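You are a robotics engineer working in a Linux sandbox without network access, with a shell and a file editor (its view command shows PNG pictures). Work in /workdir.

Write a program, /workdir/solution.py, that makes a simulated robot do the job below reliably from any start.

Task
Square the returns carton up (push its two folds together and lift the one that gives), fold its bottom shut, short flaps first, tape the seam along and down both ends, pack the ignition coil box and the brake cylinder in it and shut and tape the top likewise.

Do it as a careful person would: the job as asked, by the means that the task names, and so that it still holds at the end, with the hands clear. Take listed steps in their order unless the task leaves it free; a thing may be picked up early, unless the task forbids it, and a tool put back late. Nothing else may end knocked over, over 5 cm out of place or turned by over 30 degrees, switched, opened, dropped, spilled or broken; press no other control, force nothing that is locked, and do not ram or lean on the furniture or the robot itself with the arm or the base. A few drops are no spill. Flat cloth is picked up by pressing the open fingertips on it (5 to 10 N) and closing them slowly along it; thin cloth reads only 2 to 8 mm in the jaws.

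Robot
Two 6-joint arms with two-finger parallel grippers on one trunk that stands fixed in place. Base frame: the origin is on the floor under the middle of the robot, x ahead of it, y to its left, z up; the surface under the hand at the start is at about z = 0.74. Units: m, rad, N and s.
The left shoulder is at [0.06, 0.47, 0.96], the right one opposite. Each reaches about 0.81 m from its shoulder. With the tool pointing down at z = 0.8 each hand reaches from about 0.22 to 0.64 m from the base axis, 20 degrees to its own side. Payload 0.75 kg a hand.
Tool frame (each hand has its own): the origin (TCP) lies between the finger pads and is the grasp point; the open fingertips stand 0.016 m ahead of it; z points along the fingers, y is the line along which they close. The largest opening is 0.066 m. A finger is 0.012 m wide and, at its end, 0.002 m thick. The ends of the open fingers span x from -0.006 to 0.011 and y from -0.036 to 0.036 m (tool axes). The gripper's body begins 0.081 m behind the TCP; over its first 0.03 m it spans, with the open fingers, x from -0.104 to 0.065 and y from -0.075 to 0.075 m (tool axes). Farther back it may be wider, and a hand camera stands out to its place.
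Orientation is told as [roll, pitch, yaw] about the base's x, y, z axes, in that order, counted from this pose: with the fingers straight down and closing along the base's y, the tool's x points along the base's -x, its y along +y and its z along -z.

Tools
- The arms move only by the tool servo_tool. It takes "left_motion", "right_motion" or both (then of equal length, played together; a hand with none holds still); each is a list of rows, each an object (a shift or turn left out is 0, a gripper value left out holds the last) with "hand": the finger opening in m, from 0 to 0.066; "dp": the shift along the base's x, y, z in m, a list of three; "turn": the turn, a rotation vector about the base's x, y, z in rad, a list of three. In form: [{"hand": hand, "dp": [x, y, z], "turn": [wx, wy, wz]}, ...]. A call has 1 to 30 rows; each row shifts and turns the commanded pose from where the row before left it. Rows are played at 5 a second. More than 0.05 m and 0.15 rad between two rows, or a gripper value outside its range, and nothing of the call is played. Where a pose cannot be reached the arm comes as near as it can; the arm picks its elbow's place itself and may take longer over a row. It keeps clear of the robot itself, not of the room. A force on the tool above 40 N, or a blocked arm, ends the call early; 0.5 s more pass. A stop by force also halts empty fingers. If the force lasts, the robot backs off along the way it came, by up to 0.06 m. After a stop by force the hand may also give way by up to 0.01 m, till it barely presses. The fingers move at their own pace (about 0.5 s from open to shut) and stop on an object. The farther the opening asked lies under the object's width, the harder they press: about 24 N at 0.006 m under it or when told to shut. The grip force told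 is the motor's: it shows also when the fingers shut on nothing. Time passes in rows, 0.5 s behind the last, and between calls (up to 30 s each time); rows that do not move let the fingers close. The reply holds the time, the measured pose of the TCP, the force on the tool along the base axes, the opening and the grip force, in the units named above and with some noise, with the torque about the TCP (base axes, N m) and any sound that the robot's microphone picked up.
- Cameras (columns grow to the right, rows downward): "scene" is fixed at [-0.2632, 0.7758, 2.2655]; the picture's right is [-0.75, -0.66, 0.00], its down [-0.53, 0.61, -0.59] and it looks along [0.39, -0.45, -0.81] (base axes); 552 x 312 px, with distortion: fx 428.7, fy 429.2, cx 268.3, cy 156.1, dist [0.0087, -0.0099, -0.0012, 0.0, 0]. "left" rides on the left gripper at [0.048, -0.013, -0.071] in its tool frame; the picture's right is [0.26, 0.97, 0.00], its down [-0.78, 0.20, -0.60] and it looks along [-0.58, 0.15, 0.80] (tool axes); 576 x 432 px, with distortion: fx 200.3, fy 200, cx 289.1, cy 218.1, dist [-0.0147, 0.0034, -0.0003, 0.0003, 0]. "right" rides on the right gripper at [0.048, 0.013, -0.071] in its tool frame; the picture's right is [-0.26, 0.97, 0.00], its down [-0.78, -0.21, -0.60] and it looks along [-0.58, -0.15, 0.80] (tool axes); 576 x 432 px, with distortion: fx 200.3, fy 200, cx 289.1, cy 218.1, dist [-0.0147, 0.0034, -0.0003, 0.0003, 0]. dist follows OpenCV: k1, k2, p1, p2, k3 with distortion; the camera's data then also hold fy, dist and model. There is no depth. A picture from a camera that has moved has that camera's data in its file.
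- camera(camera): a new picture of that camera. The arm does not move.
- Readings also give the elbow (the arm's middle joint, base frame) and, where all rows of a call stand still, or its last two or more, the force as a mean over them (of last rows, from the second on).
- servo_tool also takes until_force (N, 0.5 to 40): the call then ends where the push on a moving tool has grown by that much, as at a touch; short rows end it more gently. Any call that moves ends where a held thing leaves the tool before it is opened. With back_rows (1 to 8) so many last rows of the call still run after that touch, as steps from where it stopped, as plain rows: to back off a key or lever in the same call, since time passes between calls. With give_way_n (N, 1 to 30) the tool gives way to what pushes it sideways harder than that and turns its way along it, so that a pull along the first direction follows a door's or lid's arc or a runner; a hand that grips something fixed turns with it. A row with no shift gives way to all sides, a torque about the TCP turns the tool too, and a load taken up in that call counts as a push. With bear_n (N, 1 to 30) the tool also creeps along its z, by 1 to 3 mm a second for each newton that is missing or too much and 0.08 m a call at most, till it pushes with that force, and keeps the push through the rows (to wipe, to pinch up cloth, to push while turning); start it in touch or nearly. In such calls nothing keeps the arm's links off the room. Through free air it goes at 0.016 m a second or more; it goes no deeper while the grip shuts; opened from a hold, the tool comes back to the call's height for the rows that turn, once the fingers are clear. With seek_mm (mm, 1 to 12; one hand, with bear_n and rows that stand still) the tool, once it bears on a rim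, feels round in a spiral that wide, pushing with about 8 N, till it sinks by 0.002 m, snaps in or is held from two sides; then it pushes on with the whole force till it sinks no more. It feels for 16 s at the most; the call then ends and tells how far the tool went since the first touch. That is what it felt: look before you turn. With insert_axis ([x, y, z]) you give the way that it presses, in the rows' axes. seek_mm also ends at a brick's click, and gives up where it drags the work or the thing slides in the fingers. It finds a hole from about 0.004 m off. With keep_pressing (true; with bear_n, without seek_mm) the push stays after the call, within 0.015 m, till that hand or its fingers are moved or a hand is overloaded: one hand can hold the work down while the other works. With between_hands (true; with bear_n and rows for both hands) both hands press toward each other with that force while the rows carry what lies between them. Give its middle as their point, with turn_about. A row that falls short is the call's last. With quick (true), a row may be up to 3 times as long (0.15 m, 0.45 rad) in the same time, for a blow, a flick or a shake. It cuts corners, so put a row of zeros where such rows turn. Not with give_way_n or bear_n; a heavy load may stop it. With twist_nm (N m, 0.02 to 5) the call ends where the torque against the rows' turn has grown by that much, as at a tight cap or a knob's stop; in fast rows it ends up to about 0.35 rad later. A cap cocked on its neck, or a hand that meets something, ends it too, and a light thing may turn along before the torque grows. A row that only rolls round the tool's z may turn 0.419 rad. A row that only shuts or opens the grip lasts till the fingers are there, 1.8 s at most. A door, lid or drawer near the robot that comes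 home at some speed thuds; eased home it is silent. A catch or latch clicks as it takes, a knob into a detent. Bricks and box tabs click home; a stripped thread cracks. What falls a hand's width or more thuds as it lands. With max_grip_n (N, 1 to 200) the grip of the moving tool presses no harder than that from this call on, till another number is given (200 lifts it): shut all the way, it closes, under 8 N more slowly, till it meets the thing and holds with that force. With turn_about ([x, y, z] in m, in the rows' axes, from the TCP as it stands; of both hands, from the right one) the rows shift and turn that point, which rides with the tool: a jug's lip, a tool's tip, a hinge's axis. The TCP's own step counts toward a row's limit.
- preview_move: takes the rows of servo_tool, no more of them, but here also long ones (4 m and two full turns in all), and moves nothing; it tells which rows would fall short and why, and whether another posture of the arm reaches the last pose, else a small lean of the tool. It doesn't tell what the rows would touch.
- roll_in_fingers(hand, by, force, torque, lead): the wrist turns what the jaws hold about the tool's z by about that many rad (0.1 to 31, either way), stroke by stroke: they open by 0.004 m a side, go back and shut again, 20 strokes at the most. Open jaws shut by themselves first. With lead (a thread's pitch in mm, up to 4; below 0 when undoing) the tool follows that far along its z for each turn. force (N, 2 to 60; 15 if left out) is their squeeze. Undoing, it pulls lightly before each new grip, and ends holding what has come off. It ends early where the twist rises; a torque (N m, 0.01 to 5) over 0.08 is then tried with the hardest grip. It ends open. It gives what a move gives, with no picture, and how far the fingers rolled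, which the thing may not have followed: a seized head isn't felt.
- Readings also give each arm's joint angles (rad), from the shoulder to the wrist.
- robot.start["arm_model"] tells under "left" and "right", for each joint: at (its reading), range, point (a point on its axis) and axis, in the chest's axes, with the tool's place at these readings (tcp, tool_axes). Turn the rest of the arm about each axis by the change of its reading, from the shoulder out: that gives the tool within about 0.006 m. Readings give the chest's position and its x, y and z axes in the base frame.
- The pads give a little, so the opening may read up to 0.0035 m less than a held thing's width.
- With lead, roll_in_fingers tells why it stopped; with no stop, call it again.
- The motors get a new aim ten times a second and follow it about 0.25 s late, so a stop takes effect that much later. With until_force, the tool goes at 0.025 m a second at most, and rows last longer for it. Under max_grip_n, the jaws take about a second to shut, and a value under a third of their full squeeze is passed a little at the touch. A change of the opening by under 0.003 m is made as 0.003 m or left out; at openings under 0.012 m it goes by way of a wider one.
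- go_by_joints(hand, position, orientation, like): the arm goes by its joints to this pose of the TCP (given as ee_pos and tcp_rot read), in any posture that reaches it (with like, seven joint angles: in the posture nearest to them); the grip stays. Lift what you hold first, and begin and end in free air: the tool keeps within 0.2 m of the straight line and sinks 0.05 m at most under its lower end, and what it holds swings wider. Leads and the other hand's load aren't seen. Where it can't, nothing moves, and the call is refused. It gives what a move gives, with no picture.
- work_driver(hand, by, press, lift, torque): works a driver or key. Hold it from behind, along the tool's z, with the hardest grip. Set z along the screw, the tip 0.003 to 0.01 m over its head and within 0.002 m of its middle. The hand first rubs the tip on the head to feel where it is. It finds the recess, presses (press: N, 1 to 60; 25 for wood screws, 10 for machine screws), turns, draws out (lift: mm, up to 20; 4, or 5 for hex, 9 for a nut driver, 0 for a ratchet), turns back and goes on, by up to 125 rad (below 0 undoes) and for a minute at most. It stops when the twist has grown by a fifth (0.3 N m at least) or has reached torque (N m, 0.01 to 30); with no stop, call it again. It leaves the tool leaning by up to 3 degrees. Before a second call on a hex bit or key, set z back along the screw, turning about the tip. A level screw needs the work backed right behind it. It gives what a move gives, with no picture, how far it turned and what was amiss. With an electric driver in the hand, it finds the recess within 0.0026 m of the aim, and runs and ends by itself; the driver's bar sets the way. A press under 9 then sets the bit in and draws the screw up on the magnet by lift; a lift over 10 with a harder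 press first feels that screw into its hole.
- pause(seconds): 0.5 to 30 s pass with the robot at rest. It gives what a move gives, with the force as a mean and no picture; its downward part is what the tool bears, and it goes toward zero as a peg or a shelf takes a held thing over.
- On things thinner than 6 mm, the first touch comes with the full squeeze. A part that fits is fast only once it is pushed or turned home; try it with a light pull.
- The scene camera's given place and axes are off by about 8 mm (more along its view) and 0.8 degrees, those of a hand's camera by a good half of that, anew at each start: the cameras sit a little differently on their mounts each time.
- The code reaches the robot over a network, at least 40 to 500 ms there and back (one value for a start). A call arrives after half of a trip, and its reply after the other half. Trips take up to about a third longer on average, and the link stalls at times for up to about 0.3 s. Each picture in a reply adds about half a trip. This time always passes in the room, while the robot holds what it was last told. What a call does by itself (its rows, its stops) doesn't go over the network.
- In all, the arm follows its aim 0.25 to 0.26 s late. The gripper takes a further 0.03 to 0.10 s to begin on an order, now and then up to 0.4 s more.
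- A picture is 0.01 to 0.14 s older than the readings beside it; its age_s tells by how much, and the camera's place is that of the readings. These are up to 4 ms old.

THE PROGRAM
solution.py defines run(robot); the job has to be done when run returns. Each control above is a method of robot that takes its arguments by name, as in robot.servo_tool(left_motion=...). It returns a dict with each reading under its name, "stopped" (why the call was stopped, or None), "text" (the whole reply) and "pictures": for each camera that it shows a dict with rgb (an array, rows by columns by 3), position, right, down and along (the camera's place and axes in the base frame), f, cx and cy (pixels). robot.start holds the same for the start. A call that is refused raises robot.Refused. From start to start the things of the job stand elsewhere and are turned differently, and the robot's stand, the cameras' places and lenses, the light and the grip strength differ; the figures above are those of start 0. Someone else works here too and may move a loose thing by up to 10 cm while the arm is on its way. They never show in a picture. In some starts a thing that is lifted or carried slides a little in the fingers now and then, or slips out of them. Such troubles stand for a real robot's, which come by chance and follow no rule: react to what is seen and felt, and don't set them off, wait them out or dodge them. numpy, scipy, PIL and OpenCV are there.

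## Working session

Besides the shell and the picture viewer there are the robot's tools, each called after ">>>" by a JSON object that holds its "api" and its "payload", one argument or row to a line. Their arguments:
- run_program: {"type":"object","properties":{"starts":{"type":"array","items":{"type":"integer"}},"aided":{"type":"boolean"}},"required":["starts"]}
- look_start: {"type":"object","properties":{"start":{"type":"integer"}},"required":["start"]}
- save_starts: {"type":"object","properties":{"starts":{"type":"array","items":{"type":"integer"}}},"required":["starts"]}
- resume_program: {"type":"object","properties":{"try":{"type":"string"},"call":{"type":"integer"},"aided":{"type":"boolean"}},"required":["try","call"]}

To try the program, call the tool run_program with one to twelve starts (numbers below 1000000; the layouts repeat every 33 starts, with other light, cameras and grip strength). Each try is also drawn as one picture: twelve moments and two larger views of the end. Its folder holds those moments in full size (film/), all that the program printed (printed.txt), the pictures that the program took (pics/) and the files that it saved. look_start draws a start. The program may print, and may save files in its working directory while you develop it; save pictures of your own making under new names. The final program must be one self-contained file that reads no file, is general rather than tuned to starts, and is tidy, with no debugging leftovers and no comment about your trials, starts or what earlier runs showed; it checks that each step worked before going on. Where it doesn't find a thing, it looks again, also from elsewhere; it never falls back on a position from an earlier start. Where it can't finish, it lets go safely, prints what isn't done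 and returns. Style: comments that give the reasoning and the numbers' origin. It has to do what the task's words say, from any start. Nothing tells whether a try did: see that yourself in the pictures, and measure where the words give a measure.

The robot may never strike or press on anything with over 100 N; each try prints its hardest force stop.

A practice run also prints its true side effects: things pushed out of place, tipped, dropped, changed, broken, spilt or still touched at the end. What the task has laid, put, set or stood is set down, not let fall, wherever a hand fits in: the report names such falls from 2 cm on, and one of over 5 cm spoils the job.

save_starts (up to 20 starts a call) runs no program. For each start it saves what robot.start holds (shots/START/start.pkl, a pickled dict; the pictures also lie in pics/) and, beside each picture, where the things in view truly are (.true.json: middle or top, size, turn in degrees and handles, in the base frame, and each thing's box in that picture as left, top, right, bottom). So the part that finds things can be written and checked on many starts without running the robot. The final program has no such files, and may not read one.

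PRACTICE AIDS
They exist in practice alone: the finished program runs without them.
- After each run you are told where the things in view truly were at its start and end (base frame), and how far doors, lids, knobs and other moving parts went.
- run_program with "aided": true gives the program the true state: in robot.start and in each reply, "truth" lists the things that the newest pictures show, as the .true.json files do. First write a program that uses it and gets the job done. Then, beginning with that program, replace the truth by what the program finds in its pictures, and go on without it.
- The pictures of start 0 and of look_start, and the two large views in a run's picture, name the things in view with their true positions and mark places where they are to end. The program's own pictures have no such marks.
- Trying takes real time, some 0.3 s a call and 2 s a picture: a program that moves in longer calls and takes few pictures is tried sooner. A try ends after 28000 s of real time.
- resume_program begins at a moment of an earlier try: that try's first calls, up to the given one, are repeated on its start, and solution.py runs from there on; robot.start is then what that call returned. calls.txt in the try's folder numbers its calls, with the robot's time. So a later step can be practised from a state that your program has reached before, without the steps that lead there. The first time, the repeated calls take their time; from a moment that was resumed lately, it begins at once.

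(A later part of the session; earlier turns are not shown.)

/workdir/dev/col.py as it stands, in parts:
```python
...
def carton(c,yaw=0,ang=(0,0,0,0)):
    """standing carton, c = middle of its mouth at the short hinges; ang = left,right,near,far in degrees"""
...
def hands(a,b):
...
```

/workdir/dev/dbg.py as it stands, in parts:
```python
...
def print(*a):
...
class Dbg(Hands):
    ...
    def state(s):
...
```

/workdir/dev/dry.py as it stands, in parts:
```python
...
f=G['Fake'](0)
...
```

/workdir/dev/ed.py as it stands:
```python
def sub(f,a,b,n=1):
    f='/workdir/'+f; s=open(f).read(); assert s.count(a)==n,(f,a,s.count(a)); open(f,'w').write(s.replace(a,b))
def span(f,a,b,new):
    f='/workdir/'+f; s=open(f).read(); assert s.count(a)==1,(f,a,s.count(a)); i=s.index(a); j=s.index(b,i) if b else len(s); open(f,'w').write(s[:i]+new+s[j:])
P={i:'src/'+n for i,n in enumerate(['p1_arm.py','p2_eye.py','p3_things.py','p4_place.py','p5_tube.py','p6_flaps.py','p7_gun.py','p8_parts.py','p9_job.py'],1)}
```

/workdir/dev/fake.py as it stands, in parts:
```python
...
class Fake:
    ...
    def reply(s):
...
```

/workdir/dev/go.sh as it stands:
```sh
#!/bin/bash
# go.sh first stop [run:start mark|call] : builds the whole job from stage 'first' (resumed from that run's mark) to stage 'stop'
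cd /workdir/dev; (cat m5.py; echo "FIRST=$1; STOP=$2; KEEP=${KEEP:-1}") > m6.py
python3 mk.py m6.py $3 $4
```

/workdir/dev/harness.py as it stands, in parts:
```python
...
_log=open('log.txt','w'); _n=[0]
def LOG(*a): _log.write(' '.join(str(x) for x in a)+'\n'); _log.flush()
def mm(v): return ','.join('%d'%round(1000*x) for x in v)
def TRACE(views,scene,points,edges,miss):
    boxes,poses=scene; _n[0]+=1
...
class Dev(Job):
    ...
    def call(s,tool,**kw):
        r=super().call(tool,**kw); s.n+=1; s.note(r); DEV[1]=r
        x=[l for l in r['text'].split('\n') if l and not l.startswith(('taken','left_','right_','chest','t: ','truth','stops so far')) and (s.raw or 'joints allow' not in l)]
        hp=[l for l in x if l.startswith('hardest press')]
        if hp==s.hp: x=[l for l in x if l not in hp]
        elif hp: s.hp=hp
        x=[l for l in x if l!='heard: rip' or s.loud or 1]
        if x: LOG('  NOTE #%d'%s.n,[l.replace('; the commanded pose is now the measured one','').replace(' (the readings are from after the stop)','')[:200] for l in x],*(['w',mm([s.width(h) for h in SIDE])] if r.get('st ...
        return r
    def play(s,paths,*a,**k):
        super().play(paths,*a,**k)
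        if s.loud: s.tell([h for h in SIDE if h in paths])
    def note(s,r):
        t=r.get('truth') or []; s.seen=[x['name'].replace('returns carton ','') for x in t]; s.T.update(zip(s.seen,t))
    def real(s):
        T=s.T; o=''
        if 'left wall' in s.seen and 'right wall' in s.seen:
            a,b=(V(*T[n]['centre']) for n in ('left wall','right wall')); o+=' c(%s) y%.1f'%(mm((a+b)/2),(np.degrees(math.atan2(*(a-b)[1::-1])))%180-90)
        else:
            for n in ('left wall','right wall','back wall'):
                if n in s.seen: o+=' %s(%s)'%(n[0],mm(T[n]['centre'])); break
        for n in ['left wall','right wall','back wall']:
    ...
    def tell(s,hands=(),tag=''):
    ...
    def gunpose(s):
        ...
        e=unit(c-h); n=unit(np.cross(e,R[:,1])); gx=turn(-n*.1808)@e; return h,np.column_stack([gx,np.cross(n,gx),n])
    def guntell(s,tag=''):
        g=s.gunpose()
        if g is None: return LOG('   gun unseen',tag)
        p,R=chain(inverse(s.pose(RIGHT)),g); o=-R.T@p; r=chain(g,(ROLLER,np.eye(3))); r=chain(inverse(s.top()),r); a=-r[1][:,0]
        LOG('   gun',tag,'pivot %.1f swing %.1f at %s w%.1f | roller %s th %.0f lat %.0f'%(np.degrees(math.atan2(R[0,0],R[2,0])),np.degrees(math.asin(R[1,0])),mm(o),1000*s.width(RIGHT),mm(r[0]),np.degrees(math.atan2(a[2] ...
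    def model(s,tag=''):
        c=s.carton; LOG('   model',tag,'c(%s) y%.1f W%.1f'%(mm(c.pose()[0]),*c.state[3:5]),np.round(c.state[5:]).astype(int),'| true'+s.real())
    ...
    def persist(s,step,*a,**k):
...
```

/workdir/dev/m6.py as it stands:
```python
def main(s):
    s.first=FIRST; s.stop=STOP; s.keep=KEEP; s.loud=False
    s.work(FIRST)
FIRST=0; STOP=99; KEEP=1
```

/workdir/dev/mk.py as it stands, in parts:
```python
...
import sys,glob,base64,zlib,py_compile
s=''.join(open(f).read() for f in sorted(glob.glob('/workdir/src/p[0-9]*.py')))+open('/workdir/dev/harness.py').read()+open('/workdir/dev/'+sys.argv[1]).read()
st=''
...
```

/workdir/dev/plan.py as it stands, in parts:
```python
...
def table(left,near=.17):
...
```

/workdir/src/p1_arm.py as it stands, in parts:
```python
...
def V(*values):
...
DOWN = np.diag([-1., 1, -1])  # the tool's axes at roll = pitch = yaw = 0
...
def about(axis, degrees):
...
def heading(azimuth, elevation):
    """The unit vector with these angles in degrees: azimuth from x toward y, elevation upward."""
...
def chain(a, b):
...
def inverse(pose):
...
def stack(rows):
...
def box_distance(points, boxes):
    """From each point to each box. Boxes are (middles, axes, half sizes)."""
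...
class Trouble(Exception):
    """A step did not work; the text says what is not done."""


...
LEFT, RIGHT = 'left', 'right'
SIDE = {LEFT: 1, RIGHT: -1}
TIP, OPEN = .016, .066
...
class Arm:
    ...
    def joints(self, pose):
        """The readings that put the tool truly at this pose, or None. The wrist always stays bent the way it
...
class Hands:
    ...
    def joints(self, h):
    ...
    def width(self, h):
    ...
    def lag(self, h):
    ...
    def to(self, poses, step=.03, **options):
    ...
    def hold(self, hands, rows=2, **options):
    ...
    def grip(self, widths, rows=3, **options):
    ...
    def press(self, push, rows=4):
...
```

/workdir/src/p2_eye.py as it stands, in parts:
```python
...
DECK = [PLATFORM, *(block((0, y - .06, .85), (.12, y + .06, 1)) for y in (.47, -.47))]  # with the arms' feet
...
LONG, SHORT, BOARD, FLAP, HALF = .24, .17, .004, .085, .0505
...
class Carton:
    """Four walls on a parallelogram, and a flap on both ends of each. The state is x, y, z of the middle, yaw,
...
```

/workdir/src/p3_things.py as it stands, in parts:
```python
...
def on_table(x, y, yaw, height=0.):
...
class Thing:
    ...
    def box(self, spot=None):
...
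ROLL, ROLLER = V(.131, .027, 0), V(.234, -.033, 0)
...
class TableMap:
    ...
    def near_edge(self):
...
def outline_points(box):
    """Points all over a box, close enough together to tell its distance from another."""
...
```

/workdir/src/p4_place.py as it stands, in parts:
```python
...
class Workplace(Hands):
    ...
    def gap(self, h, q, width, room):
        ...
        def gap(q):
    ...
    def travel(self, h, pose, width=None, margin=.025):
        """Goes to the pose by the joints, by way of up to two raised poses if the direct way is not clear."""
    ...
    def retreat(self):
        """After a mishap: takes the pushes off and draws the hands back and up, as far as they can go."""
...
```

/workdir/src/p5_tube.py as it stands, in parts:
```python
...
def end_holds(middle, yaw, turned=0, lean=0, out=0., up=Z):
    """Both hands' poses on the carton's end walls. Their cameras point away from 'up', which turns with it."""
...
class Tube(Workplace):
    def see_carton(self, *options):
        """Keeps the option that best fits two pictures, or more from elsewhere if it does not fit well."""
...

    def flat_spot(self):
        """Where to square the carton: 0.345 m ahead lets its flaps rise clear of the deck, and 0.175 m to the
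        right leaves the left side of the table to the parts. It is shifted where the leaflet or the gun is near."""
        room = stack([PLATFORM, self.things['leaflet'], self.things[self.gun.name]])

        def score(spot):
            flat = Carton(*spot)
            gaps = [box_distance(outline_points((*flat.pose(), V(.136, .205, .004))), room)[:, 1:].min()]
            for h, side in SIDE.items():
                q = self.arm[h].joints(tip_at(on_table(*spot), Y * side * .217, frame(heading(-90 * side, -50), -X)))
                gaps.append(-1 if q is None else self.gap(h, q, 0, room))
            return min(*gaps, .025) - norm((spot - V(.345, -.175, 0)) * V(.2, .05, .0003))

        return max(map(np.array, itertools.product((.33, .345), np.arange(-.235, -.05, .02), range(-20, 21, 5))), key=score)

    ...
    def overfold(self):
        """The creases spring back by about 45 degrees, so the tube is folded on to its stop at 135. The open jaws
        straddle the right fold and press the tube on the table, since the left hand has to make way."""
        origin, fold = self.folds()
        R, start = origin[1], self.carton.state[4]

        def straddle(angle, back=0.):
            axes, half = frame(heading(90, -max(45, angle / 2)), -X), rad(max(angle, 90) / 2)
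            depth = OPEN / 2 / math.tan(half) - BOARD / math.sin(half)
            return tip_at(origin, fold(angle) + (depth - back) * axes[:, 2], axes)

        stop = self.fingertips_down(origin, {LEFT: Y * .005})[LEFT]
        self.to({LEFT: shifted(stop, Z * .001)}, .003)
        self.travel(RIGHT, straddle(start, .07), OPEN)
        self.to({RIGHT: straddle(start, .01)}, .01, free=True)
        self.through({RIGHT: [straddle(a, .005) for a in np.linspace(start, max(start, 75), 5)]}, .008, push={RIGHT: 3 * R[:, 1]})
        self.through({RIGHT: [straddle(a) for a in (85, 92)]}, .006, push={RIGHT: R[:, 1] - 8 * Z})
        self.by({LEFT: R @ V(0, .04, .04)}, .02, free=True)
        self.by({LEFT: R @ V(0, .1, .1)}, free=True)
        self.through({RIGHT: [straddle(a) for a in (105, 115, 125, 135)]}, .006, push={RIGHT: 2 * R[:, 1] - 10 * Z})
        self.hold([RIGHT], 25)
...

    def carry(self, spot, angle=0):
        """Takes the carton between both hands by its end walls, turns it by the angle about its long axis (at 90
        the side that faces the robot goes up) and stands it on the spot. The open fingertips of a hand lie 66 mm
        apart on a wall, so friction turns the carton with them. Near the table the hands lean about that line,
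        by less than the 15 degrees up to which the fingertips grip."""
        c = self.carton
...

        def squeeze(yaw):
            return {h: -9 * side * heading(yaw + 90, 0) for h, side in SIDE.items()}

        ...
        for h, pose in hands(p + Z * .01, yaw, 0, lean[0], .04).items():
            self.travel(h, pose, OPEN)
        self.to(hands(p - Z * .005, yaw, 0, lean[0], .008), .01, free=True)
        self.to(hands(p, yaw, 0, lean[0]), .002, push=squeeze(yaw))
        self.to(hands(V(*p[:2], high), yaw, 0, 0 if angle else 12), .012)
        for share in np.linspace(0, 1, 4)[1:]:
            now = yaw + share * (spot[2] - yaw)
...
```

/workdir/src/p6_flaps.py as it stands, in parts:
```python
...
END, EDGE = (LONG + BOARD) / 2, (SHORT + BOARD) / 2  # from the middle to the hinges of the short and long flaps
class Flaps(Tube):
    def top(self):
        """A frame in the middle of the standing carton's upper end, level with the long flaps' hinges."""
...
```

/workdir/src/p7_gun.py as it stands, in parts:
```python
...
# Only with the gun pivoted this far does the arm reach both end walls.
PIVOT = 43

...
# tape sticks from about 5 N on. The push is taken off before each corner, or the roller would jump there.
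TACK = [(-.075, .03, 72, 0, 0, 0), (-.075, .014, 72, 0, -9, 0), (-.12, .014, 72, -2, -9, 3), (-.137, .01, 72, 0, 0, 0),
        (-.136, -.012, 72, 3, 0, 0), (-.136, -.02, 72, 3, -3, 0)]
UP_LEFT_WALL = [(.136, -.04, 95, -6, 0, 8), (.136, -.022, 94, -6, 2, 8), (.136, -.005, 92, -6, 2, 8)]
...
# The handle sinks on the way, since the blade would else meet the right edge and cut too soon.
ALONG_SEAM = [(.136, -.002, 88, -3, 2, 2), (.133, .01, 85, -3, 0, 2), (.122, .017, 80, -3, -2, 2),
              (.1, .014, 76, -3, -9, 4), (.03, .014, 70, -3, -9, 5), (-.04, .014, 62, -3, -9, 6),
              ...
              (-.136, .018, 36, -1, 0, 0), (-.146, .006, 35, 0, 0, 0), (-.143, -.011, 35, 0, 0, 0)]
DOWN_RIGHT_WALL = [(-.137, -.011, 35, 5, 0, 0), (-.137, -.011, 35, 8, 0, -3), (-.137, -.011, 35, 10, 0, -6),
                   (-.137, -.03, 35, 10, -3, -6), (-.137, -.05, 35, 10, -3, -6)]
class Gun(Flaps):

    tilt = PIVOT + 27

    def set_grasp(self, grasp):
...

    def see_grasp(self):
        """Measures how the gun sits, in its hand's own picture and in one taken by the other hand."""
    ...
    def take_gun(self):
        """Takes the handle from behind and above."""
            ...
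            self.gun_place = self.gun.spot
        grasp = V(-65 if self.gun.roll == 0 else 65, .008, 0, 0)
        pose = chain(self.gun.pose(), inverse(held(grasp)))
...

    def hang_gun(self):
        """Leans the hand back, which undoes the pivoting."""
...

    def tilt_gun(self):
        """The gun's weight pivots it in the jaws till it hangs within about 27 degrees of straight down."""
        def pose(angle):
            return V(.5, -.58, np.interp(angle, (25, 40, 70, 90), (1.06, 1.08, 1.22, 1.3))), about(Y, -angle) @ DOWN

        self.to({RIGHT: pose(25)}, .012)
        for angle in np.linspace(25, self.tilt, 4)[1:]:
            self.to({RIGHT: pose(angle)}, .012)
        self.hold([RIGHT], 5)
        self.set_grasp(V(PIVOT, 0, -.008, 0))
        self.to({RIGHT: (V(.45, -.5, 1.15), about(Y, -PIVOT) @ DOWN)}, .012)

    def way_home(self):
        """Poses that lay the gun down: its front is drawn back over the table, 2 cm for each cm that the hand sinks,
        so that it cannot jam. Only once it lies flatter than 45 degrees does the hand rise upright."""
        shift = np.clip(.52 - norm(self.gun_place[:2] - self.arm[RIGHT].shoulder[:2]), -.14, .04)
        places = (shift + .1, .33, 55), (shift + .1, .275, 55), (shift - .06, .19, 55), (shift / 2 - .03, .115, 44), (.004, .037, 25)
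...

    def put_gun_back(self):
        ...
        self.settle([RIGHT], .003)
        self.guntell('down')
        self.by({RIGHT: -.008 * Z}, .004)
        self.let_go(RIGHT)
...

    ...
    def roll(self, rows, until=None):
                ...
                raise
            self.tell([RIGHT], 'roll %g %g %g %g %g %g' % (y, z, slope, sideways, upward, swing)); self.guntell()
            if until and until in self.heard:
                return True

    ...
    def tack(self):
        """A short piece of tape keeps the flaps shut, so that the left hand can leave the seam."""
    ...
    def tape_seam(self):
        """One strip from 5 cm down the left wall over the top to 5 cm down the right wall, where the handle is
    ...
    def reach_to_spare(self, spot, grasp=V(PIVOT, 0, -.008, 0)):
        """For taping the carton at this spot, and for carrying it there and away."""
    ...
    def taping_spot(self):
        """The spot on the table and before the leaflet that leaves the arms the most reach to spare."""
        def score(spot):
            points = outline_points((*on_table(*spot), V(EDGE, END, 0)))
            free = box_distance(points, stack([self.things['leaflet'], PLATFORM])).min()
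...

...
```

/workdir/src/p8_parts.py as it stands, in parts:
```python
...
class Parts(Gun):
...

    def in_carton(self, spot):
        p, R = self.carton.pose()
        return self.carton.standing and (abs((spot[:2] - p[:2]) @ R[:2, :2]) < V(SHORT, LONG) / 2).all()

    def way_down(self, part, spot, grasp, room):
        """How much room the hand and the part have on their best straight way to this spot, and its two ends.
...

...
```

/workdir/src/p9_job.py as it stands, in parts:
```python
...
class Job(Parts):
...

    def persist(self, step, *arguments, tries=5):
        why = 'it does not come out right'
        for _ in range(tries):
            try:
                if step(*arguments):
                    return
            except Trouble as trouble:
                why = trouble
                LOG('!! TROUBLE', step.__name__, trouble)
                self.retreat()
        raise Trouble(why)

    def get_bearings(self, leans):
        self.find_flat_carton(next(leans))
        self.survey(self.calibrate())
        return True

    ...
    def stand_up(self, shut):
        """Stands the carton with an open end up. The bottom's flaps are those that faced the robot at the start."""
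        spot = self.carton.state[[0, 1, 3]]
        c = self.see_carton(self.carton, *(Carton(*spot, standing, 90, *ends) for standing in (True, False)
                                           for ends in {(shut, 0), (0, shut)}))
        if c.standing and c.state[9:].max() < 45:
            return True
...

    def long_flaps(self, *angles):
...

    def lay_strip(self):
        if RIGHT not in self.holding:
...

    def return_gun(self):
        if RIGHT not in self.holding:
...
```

```bash
cd /workdir/dev; python3 r.py 89 0 661 725 | sed 's/ e[-0-9,]* F/ F/' | cut -c1-110;  python3 r.py 89 1 425 459 | sed 's/ e[-0-9,]* F/ F/' | cut -c1-110 | tail -16; python3 r.py 87 4 330 420 | sed 's/ e[-0-9,]* F/ F/'| cut -c1-110 | tail -26
```

```text
#695 0.138 -0.04 95 -3 0 2 F4,18,2  | p34.5 s1.4 w21.8 roller 2,135,-39 th95
#696 0.136 -0.04 95 -6 0 8 F-3,-8,-11 r | p34.8 s6.4 w23.1 roller -3,135,-41 th94
#697 0.136 -0.022 94 -6 2 8 F-3,-4,-11  | p34.1 s6.6 w23.1 roller -3,136,-22 th93
#698 0.136 -0.005 92 -6 2 8 F0,13,-4 r | p34.7 s6.0 w23.1 roller -3,134,-5 th92
#699 0.136 -0.002 88 -3 2 2 F3,14,3  | p35.1 s4.2 w22.4 roller 2,137,-2 th86
#700 0.133 0.01 85 -3 0 2 F4,12,4  | p35.6 s2.4 w22.1 roller 0,127,9 th85
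#701 0.122 0.017 80 -3 -2 2 F3,10,4  | p35.7 s0.4 w21.8 roller 0,105,15 th82
#702 0.1 0.014 76 -3 -9 4 F1,6,11 rr | p35.6 s0.6 w21.8 roller 0,79,15 th79
#703 0.03 0.014 70 -3 -9 5 F1,4,10 rrr | p34.8 s1.3 w21.8 roller 2,13,14 th73
#704 -0.04 0.014 62 -3 -9 6 F2,3,7 rrr | p33.0 s5.2 w22.8 roller 5,-44,14 th62
#705 -0.09 0.014 48 -3 -8 6 F1,1,6 rr | p33.4 s5.8 w22.8 roller 5,-94,14 th47
#706 -0.119 0.014 38 -3 -6 7 F-2,0,-4 r | p32.3 s-6.4 w23.1 roller 6,-178,-29 th53
#707 -0.12 0.015 37 -2 -1 1 F2,0,-1  | p31.5 s-6.1 w22.8 roller 7,-151,-12 th45
#708 -0.136 0.018 36 -1 0 0 F-3,5,-7  | p31.4 s-5.4 w22.8 roller 7,-158,-5 th42
#709 -0.146 0.006 35 0 0 0 F1,0,-2  | p31.8 s-6.0 w22.8 roller 7,-166,-17 th42
#710 -0.143 -0.011 35 0 0 0 F0,0,0  | p31.9 s-5.8 w22.8 roller 6,-163,-31 th41
#711 -0.137 -0.011 35 5 0 0 F5,-5,-4  | p31.9 s-5.3 w22.8 roller 4,-150,-30 th40
#712 -0.137 -0.011 35 8 0 -3 F1,-1,-2  | p31.8 s-5.9 w22.8 roller 1,-140,-22 th38
#713 -0.137 -0.011 35 10 0 -6 F2,-3,-4 r | p31.8 s-5.9 w23.1 roller 2,-137,-19 th36
#714 -0.137 -0.03 35 10 -3 -6 F2,-7,2  | p32.5 s-6.1 w23.1 roller 2,-138,-35 th36
#715 -0.137 -0.05 35 10 -3 -6 F0,-7,2 r | p32.8 s-6.6 w23.1 roller 2,-140,-56 th36
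#716 -0.137 -0.05 48 9 0 -6 F1,-5,-8  | p32.5 s-6.8 w23.1 roller 4,-140,-56 th49
#717 -0.137 -0.05 55 9 0 -6 F-1,-8,-5 snap | p33.3 s-6.2 w23.1 roller 2,-141,-55 th56
#444 0.136 -0.04 95 -6 0 8 F-1,-6,-7  | p50.5 s6.7 w23.4 roller 15,137,-46 th94
#445 0.136 -0.04 95 -7.5 0 9 F-1,-6,-8 r | p50.7 s7.6 w23.8 roller 15,137,-46 th94
#446 0.136 -0.022 94 -7.5 2 9 F0,6,-8  | p51.7 s8.5 w24.1 roller 12,137,-27 th93
#447 0.136 -0.005 92 -7.5 2 9 F1,8,-8 r | p51.8 s9.2 w24.1 roller 13,139,-11 th90
#448 0.136 -0.002 88 -3 2 2 F0,13,-1  | p52.7 s3.3 w22.3 roller 11,137,-8 th87
#449 0.133 0.01 85 -3 0 2 F1,12,0  | p52.5 s3.2 w22.3 roller 11,135,4 th84
#450 0.122 0.017 80 -3 -2 2 F2,11,1  | p51.8 s3.5 w22.3 roller 9,131,8 th78
#451 0.1 0.014 76 -3 -9 4 F1,10,4 r | p51.5 s7.9 w23.8 roller 6,131,8 th70
#452 0.03 0.014 70 -3 -9 5 F0,5,6  | p54.1 s12.6 w25.6 roller 1,68,15 th61
#453 -0.04 0.014 62 -3 -9 6 F1,3,6 snap, rrr | p53.7 s12.6 w25.6 roller 3,-11,15 th55
#454 -0.09 0.014 48 -3 -8 6 F0,2,2 rr | p53.7 s12.2 w25.6 roller 3,-69,15 th43
#455 -0.119 0.014 38 -3 -6 7 F0,1,2  | p54.3 s10.7 w25.2 roller 1,-105,14 th35
#456 -0.12 0.015 37 -2 -1 1 F1,1,1  | p56.8 s3.1 w22.7 roller -9,-107,14 th35
#457 -0.136 0.018 36 -1 0 0 F-1,2,-7  | p56.6 s-0.8 w22.0 roller -9,-134,3 th38
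#458 -0.146 0.006 35 0 0 0 F1,-1,0  | p56.1 s-0.9 w22.0 roller -11,-143,-10 th37
#459 -0.143 -0.011 35 0 0 0 F-1,-1,-1  | p56.2 s-0.8 w22.0 roller -9,-139,-26 th37
#355 -0.12 0.014 72 -2 -9 3 F0,3,8 r | p55.2 s1.8 w21.8 roller 5,-110,16 th70
#356 -0.137 0.01 72 0 0 0 F3,1,0  | p55.1 s0.9 w21.8 roller 6,-130,9 th71
#357 -0.136 -0.012 72 3 0 0 F1,-2,13  | p58.4 s0.3 w21.8 roller 5,-126,6 th71
#358 -0.136 -0.02 72 3 -3 0 F2,-2,18  | p59.8 s0.1 w21.8 roller 6,-128,6 th70
#375 0.138 -0.04 95 -3 0 2 F2,12,-3  | p56.4 s1.2 w21.8 roller 1,142,-42 th95
#376 0.136 -0.04 95 -6 0 8 F-1,-6,-7 r | p56.8 s5.4 w22.6 roller -3,142,-44 th95
#377 0.136 -0.022 94 -6 2 8 F1,6,-8  | p57.1 s6.3 w22.6 roller -5,142,-25 th93
#378 0.136 -0.005 92 -6 2 8 F0,8,-6  | p57.0 s6.6 w22.6 roller -4,142,-7 th91
#379 0.136 -0.002 88 -3 2 2 F2,12,0  | p58.2 s3.1 w21.8 roller -4,142,-4 th87
#380 0.133 0.01 85 -3 0 2 F2,11,0  | p57.8 s2.7 w21.8 roller -4,137,7 th85
#381 0.122 0.017 80 -3 -2 2 F1,10,1  | p58.4 s2.8 w21.8 roller -8,130,12 th79
#382 0.1 0.014 76 -3 -9 4 F0,5,9 r | p58.3 s2.3 w21.8 roller -3,98,15 th77
#383 0.03 0.014 70 -3 -9 5 F0,5,10 rrr | p58.0 s2.4 w21.8 roller -1,33,14 th70
#384 -0.04 0.014 62 -3 -9 6 F1,3,9 rrr | p58.7 s3.3 w21.8 roller -3,-34,14 th61
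#385 -0.09 0.014 48 -3 -8 6 F2,2,6 rrr | p58.2 s4.2 w22.2 roller 1,-84,14 th47
#386 -0.119 0.014 38 -3 -6 7 F1,1,4 r | p58.5 s4.1 w22.2 roller 1,-115,13 th38
#387 -0.12 0.015 37 -2 -1 1 F0,1,-1 r | p57.8 s-0.9 w21.8 roller -1,-130,-3 th42
#388 -0.136 0.018 36 -1 0 0 F-1,4,-7  | p58.3 s-1.0 w21.8 roller -3,-136,7 th39
#389 -0.146 0.006 35 0 0 0 F1,0,-2  | p58.6 s-1.5 w21.8 roller -6,-146,-5 th38
#390 -0.143 -0.011 35 0 0 0 F0,-1,-1  | p58.3 s-0.6 w21.8 roller -5,-140,-20 th37
#391 -0.137 -0.011 35 5 0 0 F2,-6,-2  | p58.4 s-0.8 w21.8 roller -7,-131,-19 th37
#392 -0.137 -0.011 35 8 0 -3 F1,-3,0  | p58.6 s-3.8 w22.2 roller -6,-132,-21 th37
#393 -0.137 -0.011 35 10 0 -6 F1,-5,0 r | p58.1 s-6.1 w23.0 roller -4,-132,-21 th37
#394 -0.137 -0.03 35 10 -3 -6 F2,-6,0 r | p58.1 s-6.9 w23.4 roller -5,-131,-40 th37
#395 -0.137 -0.05 35 10 -3 -6 F0,-6,1  | p58.0 s-7.0 w23.4 roller -6,-132,-63 th38
#396 -0.137 -0.05 48 9 0 -6 F0,-4,-9 snap | p58.7 s-6.7 w23.4 roller -8,-131,-60 th50
```

```bash
cd /workdir/dev; python3 - <<'E'
from ed import *
# harness: loud file
span('dev/harness.py',"    def play(s,paths,*a,**k):","    def note(s,r):",'''    def play(s,paths,*a,**k):
        try: super().play(paths,*a,**k)
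        finally:
            by=[x.name for x in traceback.extract_stack()[:-1] if x.name not in('play','through','to','by','hold','grip','press','w','persist')][-2:]
            o='#%d %s'%(s.n,'>'.join(by))
            for h in [h for h in SIDE if h in paths]: o+=' %s(%s) e%s F%s w%.0f'%(h[0].upper(),mm(s.pose(h)[0]),mm(s.lag(h)),mm(V(*s.reply[h+'_contact_force'])/1000),s.width(h)*1000)
            if RIGHT in s.holding and RIGHT in paths: o+=s.guntext()
            elif LEFT in s.holding or 'move_part' in by: o+=''.join(' %s(%s)y%d'%(n[0],mm(s.T[n]['centre']),s.T[n]['yaw']) for n in ('ignition coil box','brake cylinder') if n in s.seen)
            else: o+=s.real()
            _loud.write(o+'\\n'); _loud.flush()
''')
sub('dev/harness.py',"_n=[0]","_n=[0]; _loud=open('loud.txt','w')")
sub('dev/harness.py',"def LOG(*a): _log.write(' '.join(str(x) for x in a)+'\\n'); _log.flush()","def LOG(*a):\n    for f in (_log,_loud): f.write(' '.join(str(x) for x in a)+'\\n'); f.flush()")
span('dev/harness.py',"    def guntell(s,tag=''):","    def model(s,tag=''):",'''    def guntext(s):
        g=s.gunpose()
        if g is None: return ' unseen'
        p,R=chain(inverse(s.pose(RIGHT)),g); o=R.T@(.014*Z-p); r=chain(g,(ROLLER,np.eye(3))); r=chain(inverse(s.top()),r); a=-r[1][:,0]
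        return ' p%.1f s%.1f tip %s w%.1f roller %s th%.0f'%(np.degrees(math.atan2(R[0,0],R[2,0])),np.degrees(math.asin(R[1,0])),mm(o),1000*s.width(RIGHT),mm(r[0]),np.degrees(math.atan2(a[2],-a[1])))
    def guntell(s,tag=''): LOG('   gun',tag,s.guntext())
''')
sub('dev/harness.py',"        if x: LOG(","        if x and all(l.startswith('heard') and 'thud' not in l and 'crack' not in l for l in x): _loud.write('      '+x[0]+'\\n')\n        elif x: LOG(")
sub('dev/harness.py',"        x=[l for l in x if l!='heard: rip' or s.loud or 1]\n","")
sub(P[7],"            self.tell([RIGHT], 'roll %g %g %g %g %g %g' % (y, z, slope, sideways, upward, swing)); self.guntell()\n","")
sub(P[7],"        self.guntell('down')\n","")
# give up
sub(P[1],'''    """A step did not work; the text says what is not done."""
''','''    """A step did not work and may be tried again; the text says why."""


class GiveUp(Exception):
    """A step has been tried as often as is worth while."""
''')
span(P[9],"    def persist(self","    def get_bearings",'''    def persist(self, step, *arguments, tries=5):
        troubles = []
        for _ in range(tries):
            try:
                if step(*arguments):
                    return
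            except Trouble as trouble:
                troubles.append(str(trouble))
                LOG('!! TROUBLE', step.__name__, trouble)
                self.retreat()
                if troubles.count(str(trouble)) == 3:
                    break
        raise GiveUp(troubles[-1] if troubles else 'it does not come out right')

''')
sub(P[9],"            except Trouble as trouble:\n                print(","            except GiveUp as trouble:\n                print(")
span(P[9],"        spot = self.carton.state[[0, 1, 3]]\n        c = self.see_carton(self.carton, *(Carton(*spot, standing","        if c.standing and",'''        spot = self.carton.state[[0, 1, 3]]
        c = self.see_carton(self.carton, *(Carton(*spot, False, 90, *ends) for ends in {(shut, 0), (0, shut)}))
''')
# carry
sub(P[5],"{h: -9 * side * heading","{h: -12 * side * heading")
sub(P[5],"            self.travel(h, pose, OPEN)\n        self.to(hands(p - Z","            self.travel(h, pose, OPEN * (h == LEFT))\n        self.to(hands(p - Z")
sub(P[5],"""        self.to(hands(V(*p[:2], high), yaw, 0, 0 if angle else 12), .012)
""","""        if (self.lag(RIGHT) - self.lag(LEFT)) @ heading(yaw + 90, 0) > .018:
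            raise Trouble('the carton is not between the hands')
        self.to(hands(V(*p[:2], high), yaw, 0, 0 if angle else 12), .012)
""")
sub(P[5],"""The open fingertips of a hand lie 66 mm
        apart on a wall, so friction turns the carton with them. Near the table the hands lean about that line,
        by less than the 15 degrees up to which the fingertips grip.""","""The left hand is open and the right one shut,
        since three points always bear where four may not; the left fingertips lie 66 mm apart, so their friction
        turns the carton. Near the table the hands lean, by less than the 15 degrees up to which the tips grip.""")
# overfold
sub(P[5],"push={RIGHT: R[:, 1] - 8 * Z})","push={RIGHT: 6 * R[:, 1] - 23 * Z})\n        self.hold([RIGHT], 15)")
sub(P[5],"push={RIGHT: 2 * R[:, 1] - 10 * Z})","push={RIGHT: 3 * R[:, 1] - 15 * Z})")
sub(P[5],"""straddle the right fold and press the tube on the table, since the left hand has to make way.""","""straddle the right fold. Past upright the left hand has to make way, and then only the table's friction
        (0.55 times the load) bears the creases' 7 to 14 N; hence the hard press.""")
# gun
sub(P[7],"PIVOT = 43","PIVOT = 39")
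sub(P[7],"    tilt = PIVOT + 27","    tilt = PIVOT + 21")
sub(P[7],"grasp = V(-65 if self.gun.roll == 0 else 65, .008, 0, 0)","grasp = V(-65, .008, .008, 0) if self.gun.roll == 0 else V(65, .008, -.008, 0)")
sub(P[7],"(-.12, .014, 72, -2, -9, 3), (-.137, .01, 72, 0, 0, 0),\n        (-.136, -.012, 72, 3, 0, 0), (-.136, -.02, 72, 3, -3, 0)]","(-.11, .014, 72, -2, -9, 3), (-.143, .014, 72, 0, 0, 0),\n        (-.141, -.012, 72, 0, 0, 0), (-.138, -.022, 72, 3, -3, 0)]")
span(P[7],"ALONG_SEAM = [","DOWN_RIGHT_WALL = [",'''ALONG_SEAM = [(.136, -.002, 88, -3, 2, 2), (.136, .016, 85, -2, 2, 2), (.126, .025, 80, -3, 1, 2), (.11, .023, 78, -3, 0, 2),
              (.11, .014, 78, -3, -9, 2), (.03, .014, 70, -3, -9, 3), (-.04, .014, 62, -3, -9, 5),
              (-.09, .014, 48, -3, -8, 6), (-.113, .014, 38, -3, -6, 6), (-.114, .015, 37, -2, -1, 1),
              (-.136, .018, 36, -1, 0, 0), (-.146, .006, 35, 0, 0, 0), (-.143, -.011, 35, 0, 0, 0)]
''')
span(P[7],"    def tilt_gun(self):","    def way_home",'''    def tilt_gun(self):
        """The gun's weight pivots it in the jaws till it hangs within 15 to 41 degrees of straight down, by how
        hard they grip."""
        def pose(angle):
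            return V(.5, -.58, np.interp(angle, (25, 40, 70, 90), (1.06, 1.08, 1.22, 1.3))), about(Y, -angle) @ DOWN

        for angle in np.linspace(max(25, self.grasp[0]), self.tilt, 4):
            self.to({RIGHT: pose(angle)}, .012)
        self.hold([RIGHT], 5)
        self.set_grasp(V(PIVOT, 0, -.008, 0))
        self.gun_aside()

    def gun_aside(self):
        self.travel(RIGHT, (V(.45, -.55, 1.15), about(Y, -self.grasp[0]) @ DOWN))

''')
span(P[9],"    def lay_strip(self):","    def return_gun",'''    def ready_gun(self):
        """Brings the gun's pivot into the range in which the arm reaches and the jaws hold it stiffly."""
        if RIGHT not in self.holding:
            self.take_gun()
            self.tilt_gun()
        self.see_grasp()
        off = self.grasp[0] - PIVOT
        if off < 10 and self.reach_to_spare(self.carton.state[[0, 1, 3]], self.grasp) > 0:
            return True
        self.gun_aside()
        self.tilt = np.clip(self.tilt - off, 45, 90)
        if off > 0:
            self.hang_gun()
        self.tilt_gun()

    def lay_strip(self):
        if RIGHT in self.holding:
            self.gun_aside()
        shut = self.long_flaps(54, 90).min() > 80
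        if self.reach_to_spare(self.carton.state[[0, 1, 3]]) < 0:
            return True
        self.persist(self.ready_gun)
        if not shut:
            return self.tack()
        self.tape_seam()
        return True

''')
span(P[7],"        def score(spot):\n            points","        spots = ",'''        room = stack([*DECK, *(box for box in self.things.values() if not self.in_carton(box[0]))])

        def score(spot):
            points, spare = outline_points((*on_table(*spot), V(EDGE, END, 0))), self.reach_to_spare(spot)
            if spare < 0:
                return spare
            holds = end_holds(V(*spot[:2], self.carton.state[2]), spot[2], 0, 12, .04)
            return min(spare, box_distance(points, room).min(), points[:, 0].min() + .02 - self.table.near_edge(),
                       self.gap(RIGHT, self.arm[RIGHT].joints(holds[RIGHT]), 0, room) + .015)

''')
span(P[8],"    def in_carton(self, spot):","    def way_down","")
sub(P[5],"    def flat_spot(self):",'''    def in_carton(self, spot):
        p, R = self.carton.pose()
        return self.carton.standing and (abs((spot[:2] - p[:2]) @ R[:2, :2]) < V(SHORT, LONG) / 2).all()

    def flat_spot(self):''')
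E
./go.sh 0 99; python3 dry.py 400 | grep -E 'TROUBLE|Error|calls|Stopped'; python3 dry.py 8
```

```text
Stopped, since the carton is not between the hands. Not done: standing it bottom up, shutting and taping the bottom, turning it upright, spreading the top flaps, packing the brake cylinder, packing the ignition coil box, shutting and taping the top
!! TROUBLE stand_up the carton is not between the hands
!! TROUBLE stand_up the carton is not between the hands
!! TROUBLE stand_up the carton is not between the hands
 228 calls
Stopped, since the carton is not between the hands. Not done: standing it bottom up, shutting and taping the bottom, turning it upright, spreading the top flaps, packing the brake cylinder, packing the ignition coil box, shutting and taping the top
- stand_up #174 t292
!! TROUBLE stand_up the carton is not between the hands
- stand_up #192 t336
!! TROUBLE stand_up the carton is not between the hands
- stand_up #210 t380
!! TROUBLE stand_up the carton is not between the hands
===== 11 end
 228 calls
```

```bash
cd /workdir; wc -l src/*.py solution.py; ls dev; cat dev/go.sh; cat dev/dry.py
```

```text
   357 src/p1_arm.py
   280 src/p2_eye.py
   159 src/p3_things.py
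   251 src/p4_place.py
   196 src/p5_tube.py
    82 src/p6_flaps.py
   220 src/p7_gun.py
   141 src/p8_parts.py
   177 src/p9_job.py
  1974 solution.py
  3837 total
a.py
b.py
b.sh
bot.py
c.py
c1.py
c2.py
c3.py
c4.py
cal.pkl
col.py
crop.py
d.py
dbg.py
dry.py
ed.py
edges.json
env.py
eye.py
f.sh
fake.py
go.sh
gunlib.py
harness.py
kin.py
l.sh
lib.py
m1.py
m2.py
m3.py
m4.py
m5.py
m6.py
m7.py
mk.py
mo.py
mont.py
pics.py
plan.py
r.py
show.sh
sq0.py
t1.py
t10.py
t11.py
t12.py
t13.py
t14.py
t15.py
t16.py
t17.py
t18.py
t19.py
t2.py
t20.py
t21.py
t22.py
t23.py
t24.py
t25.py
t26.py
t27.py
t28.py
t29.py
t3.py
t30.py
t31.py
t32.py
t33.py
t4.py
t5.py
t6.py
t7.py
t8.py
t9.py
up.py
v.py
vis.py
w.py
z.py
#!/bin/bash
# go.sh first stop [run:start mark|call] : builds the whole job from stage 'first' (resumed from that run's mark) to stage 'stop'
cd /workdir/dev; (cat m5.py; echo "FIRST=$1; STOP=$2; KEEP=${KEEP:-1}") > m6.py
python3 mk.py m6.py $3 $4
"""dry.py: runs solution.py against the kinematic stand-in"""
import os,sys,tempfile,pickle,numpy as np
os.chdir(tempfile.mkdtemp()); G={}; exec(compile(open('/workdir/solution.py').read(),'solution.py','exec'),G)
src=open('/workdir/dev/fake.py').read().replace('from env import *','').replace('LOG=print','')
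G['start']=lambda n: pickle.load(open('/workdir/shots/%d/start.pkl'%n,'rb')); exec(src,G)
f=G['Fake'](0)
if G['STATE']:
    import zlib,base64; d=pickle.loads(zlib.decompress(base64.b64decode(G['STATE']))); f.q=dict(d['q']); f.cmd=dict(d['sent']); f.start=dict(f.reply(),pictures=f.start['pictures'])
G['Carton'].search=lambda *a,**k:1000; G['Carton'].fit=lambda *a,**k:(200,0)
def _loc(s,v,near,span,*a,**k):
    if s.spot is None: s.spot=np.array({'tape gun':(.478,-.64,0),'ignition coil box':(.461,.373,14),'brake cylinder':(.409,.245,80)}[s.name],float)
    return 1
G['Thing'].locate=_loc
G['track']=lambda views,scene,guess,spread,reaches:(guess,[np.ones(50,bool)]*len(views))
G['Hands'].touch=lambda *a,**k:None
G['TableMap'].leaflet=lambda s:np.array([.62,-.15,0])
def _see(s,*o):
    hands=[h for h in G['SIDE'] if h not in s.holding]; t=s.carton.pose()[0]+G['Z']*.04
    for h,az in [(h,180-50*G['SIDE'][h]) for h in hands]+[('left',75)]*(len(hands)==1): s.look(h,t,az,46,.34)
    s.park(*hands); return s.carton
G['Tube'].see_carton=_see; G['Workplace'].still_there=lambda *a:None
G['Match'].best=lambda s,solids,x,*a:(x,1); G['Match'].covered=lambda *a:np.ones(500)
_tg=G['Gun'].tape_gaps; G['Gun'].tape_gaps=lambda s:_tg(s) and []
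G['Parts'].see_packed=lambda s,p:[s.look(h,np.r_[s.carton.pose()[0][:2],.74],90*G['SIDE'][h],80,.36) for h in ('right','left')] and s.in_carton(p.spot)
def _tm(s,v):
    s.points=np.array([.1,-1.05,.74])+.005*np.stack([*np.indices((180,330)),np.zeros((180,330))],-1); s.top=(s.points[...,1]<.43)&(s.points[...,0]>.17); s.cells=s.top*1
G['TableMap'].__init__=_tm
_r=G['Gun'].roll; G['Gun'].roll=lambda s,rows,until=None:_r(s,rows,until) or until=='rip'
_w=G['Hands'].width
G['Hands'].width=lambda s,h:_w(s,h) or {'take_gun':.022,'move_part':.05 if 'part' in sys._getframe(1).f_locals and sys._getframe(1).f_locals['part'] is s.coil else .033}.get(sys._getframe(1).f_code.co_name,0)
G['run'](f); L=open('log.txt').read().split('\n'); print('\n'.join(L[-int(sys.argv[1]) if len(sys.argv)>1 else -8:]),f.calls,'calls')
```

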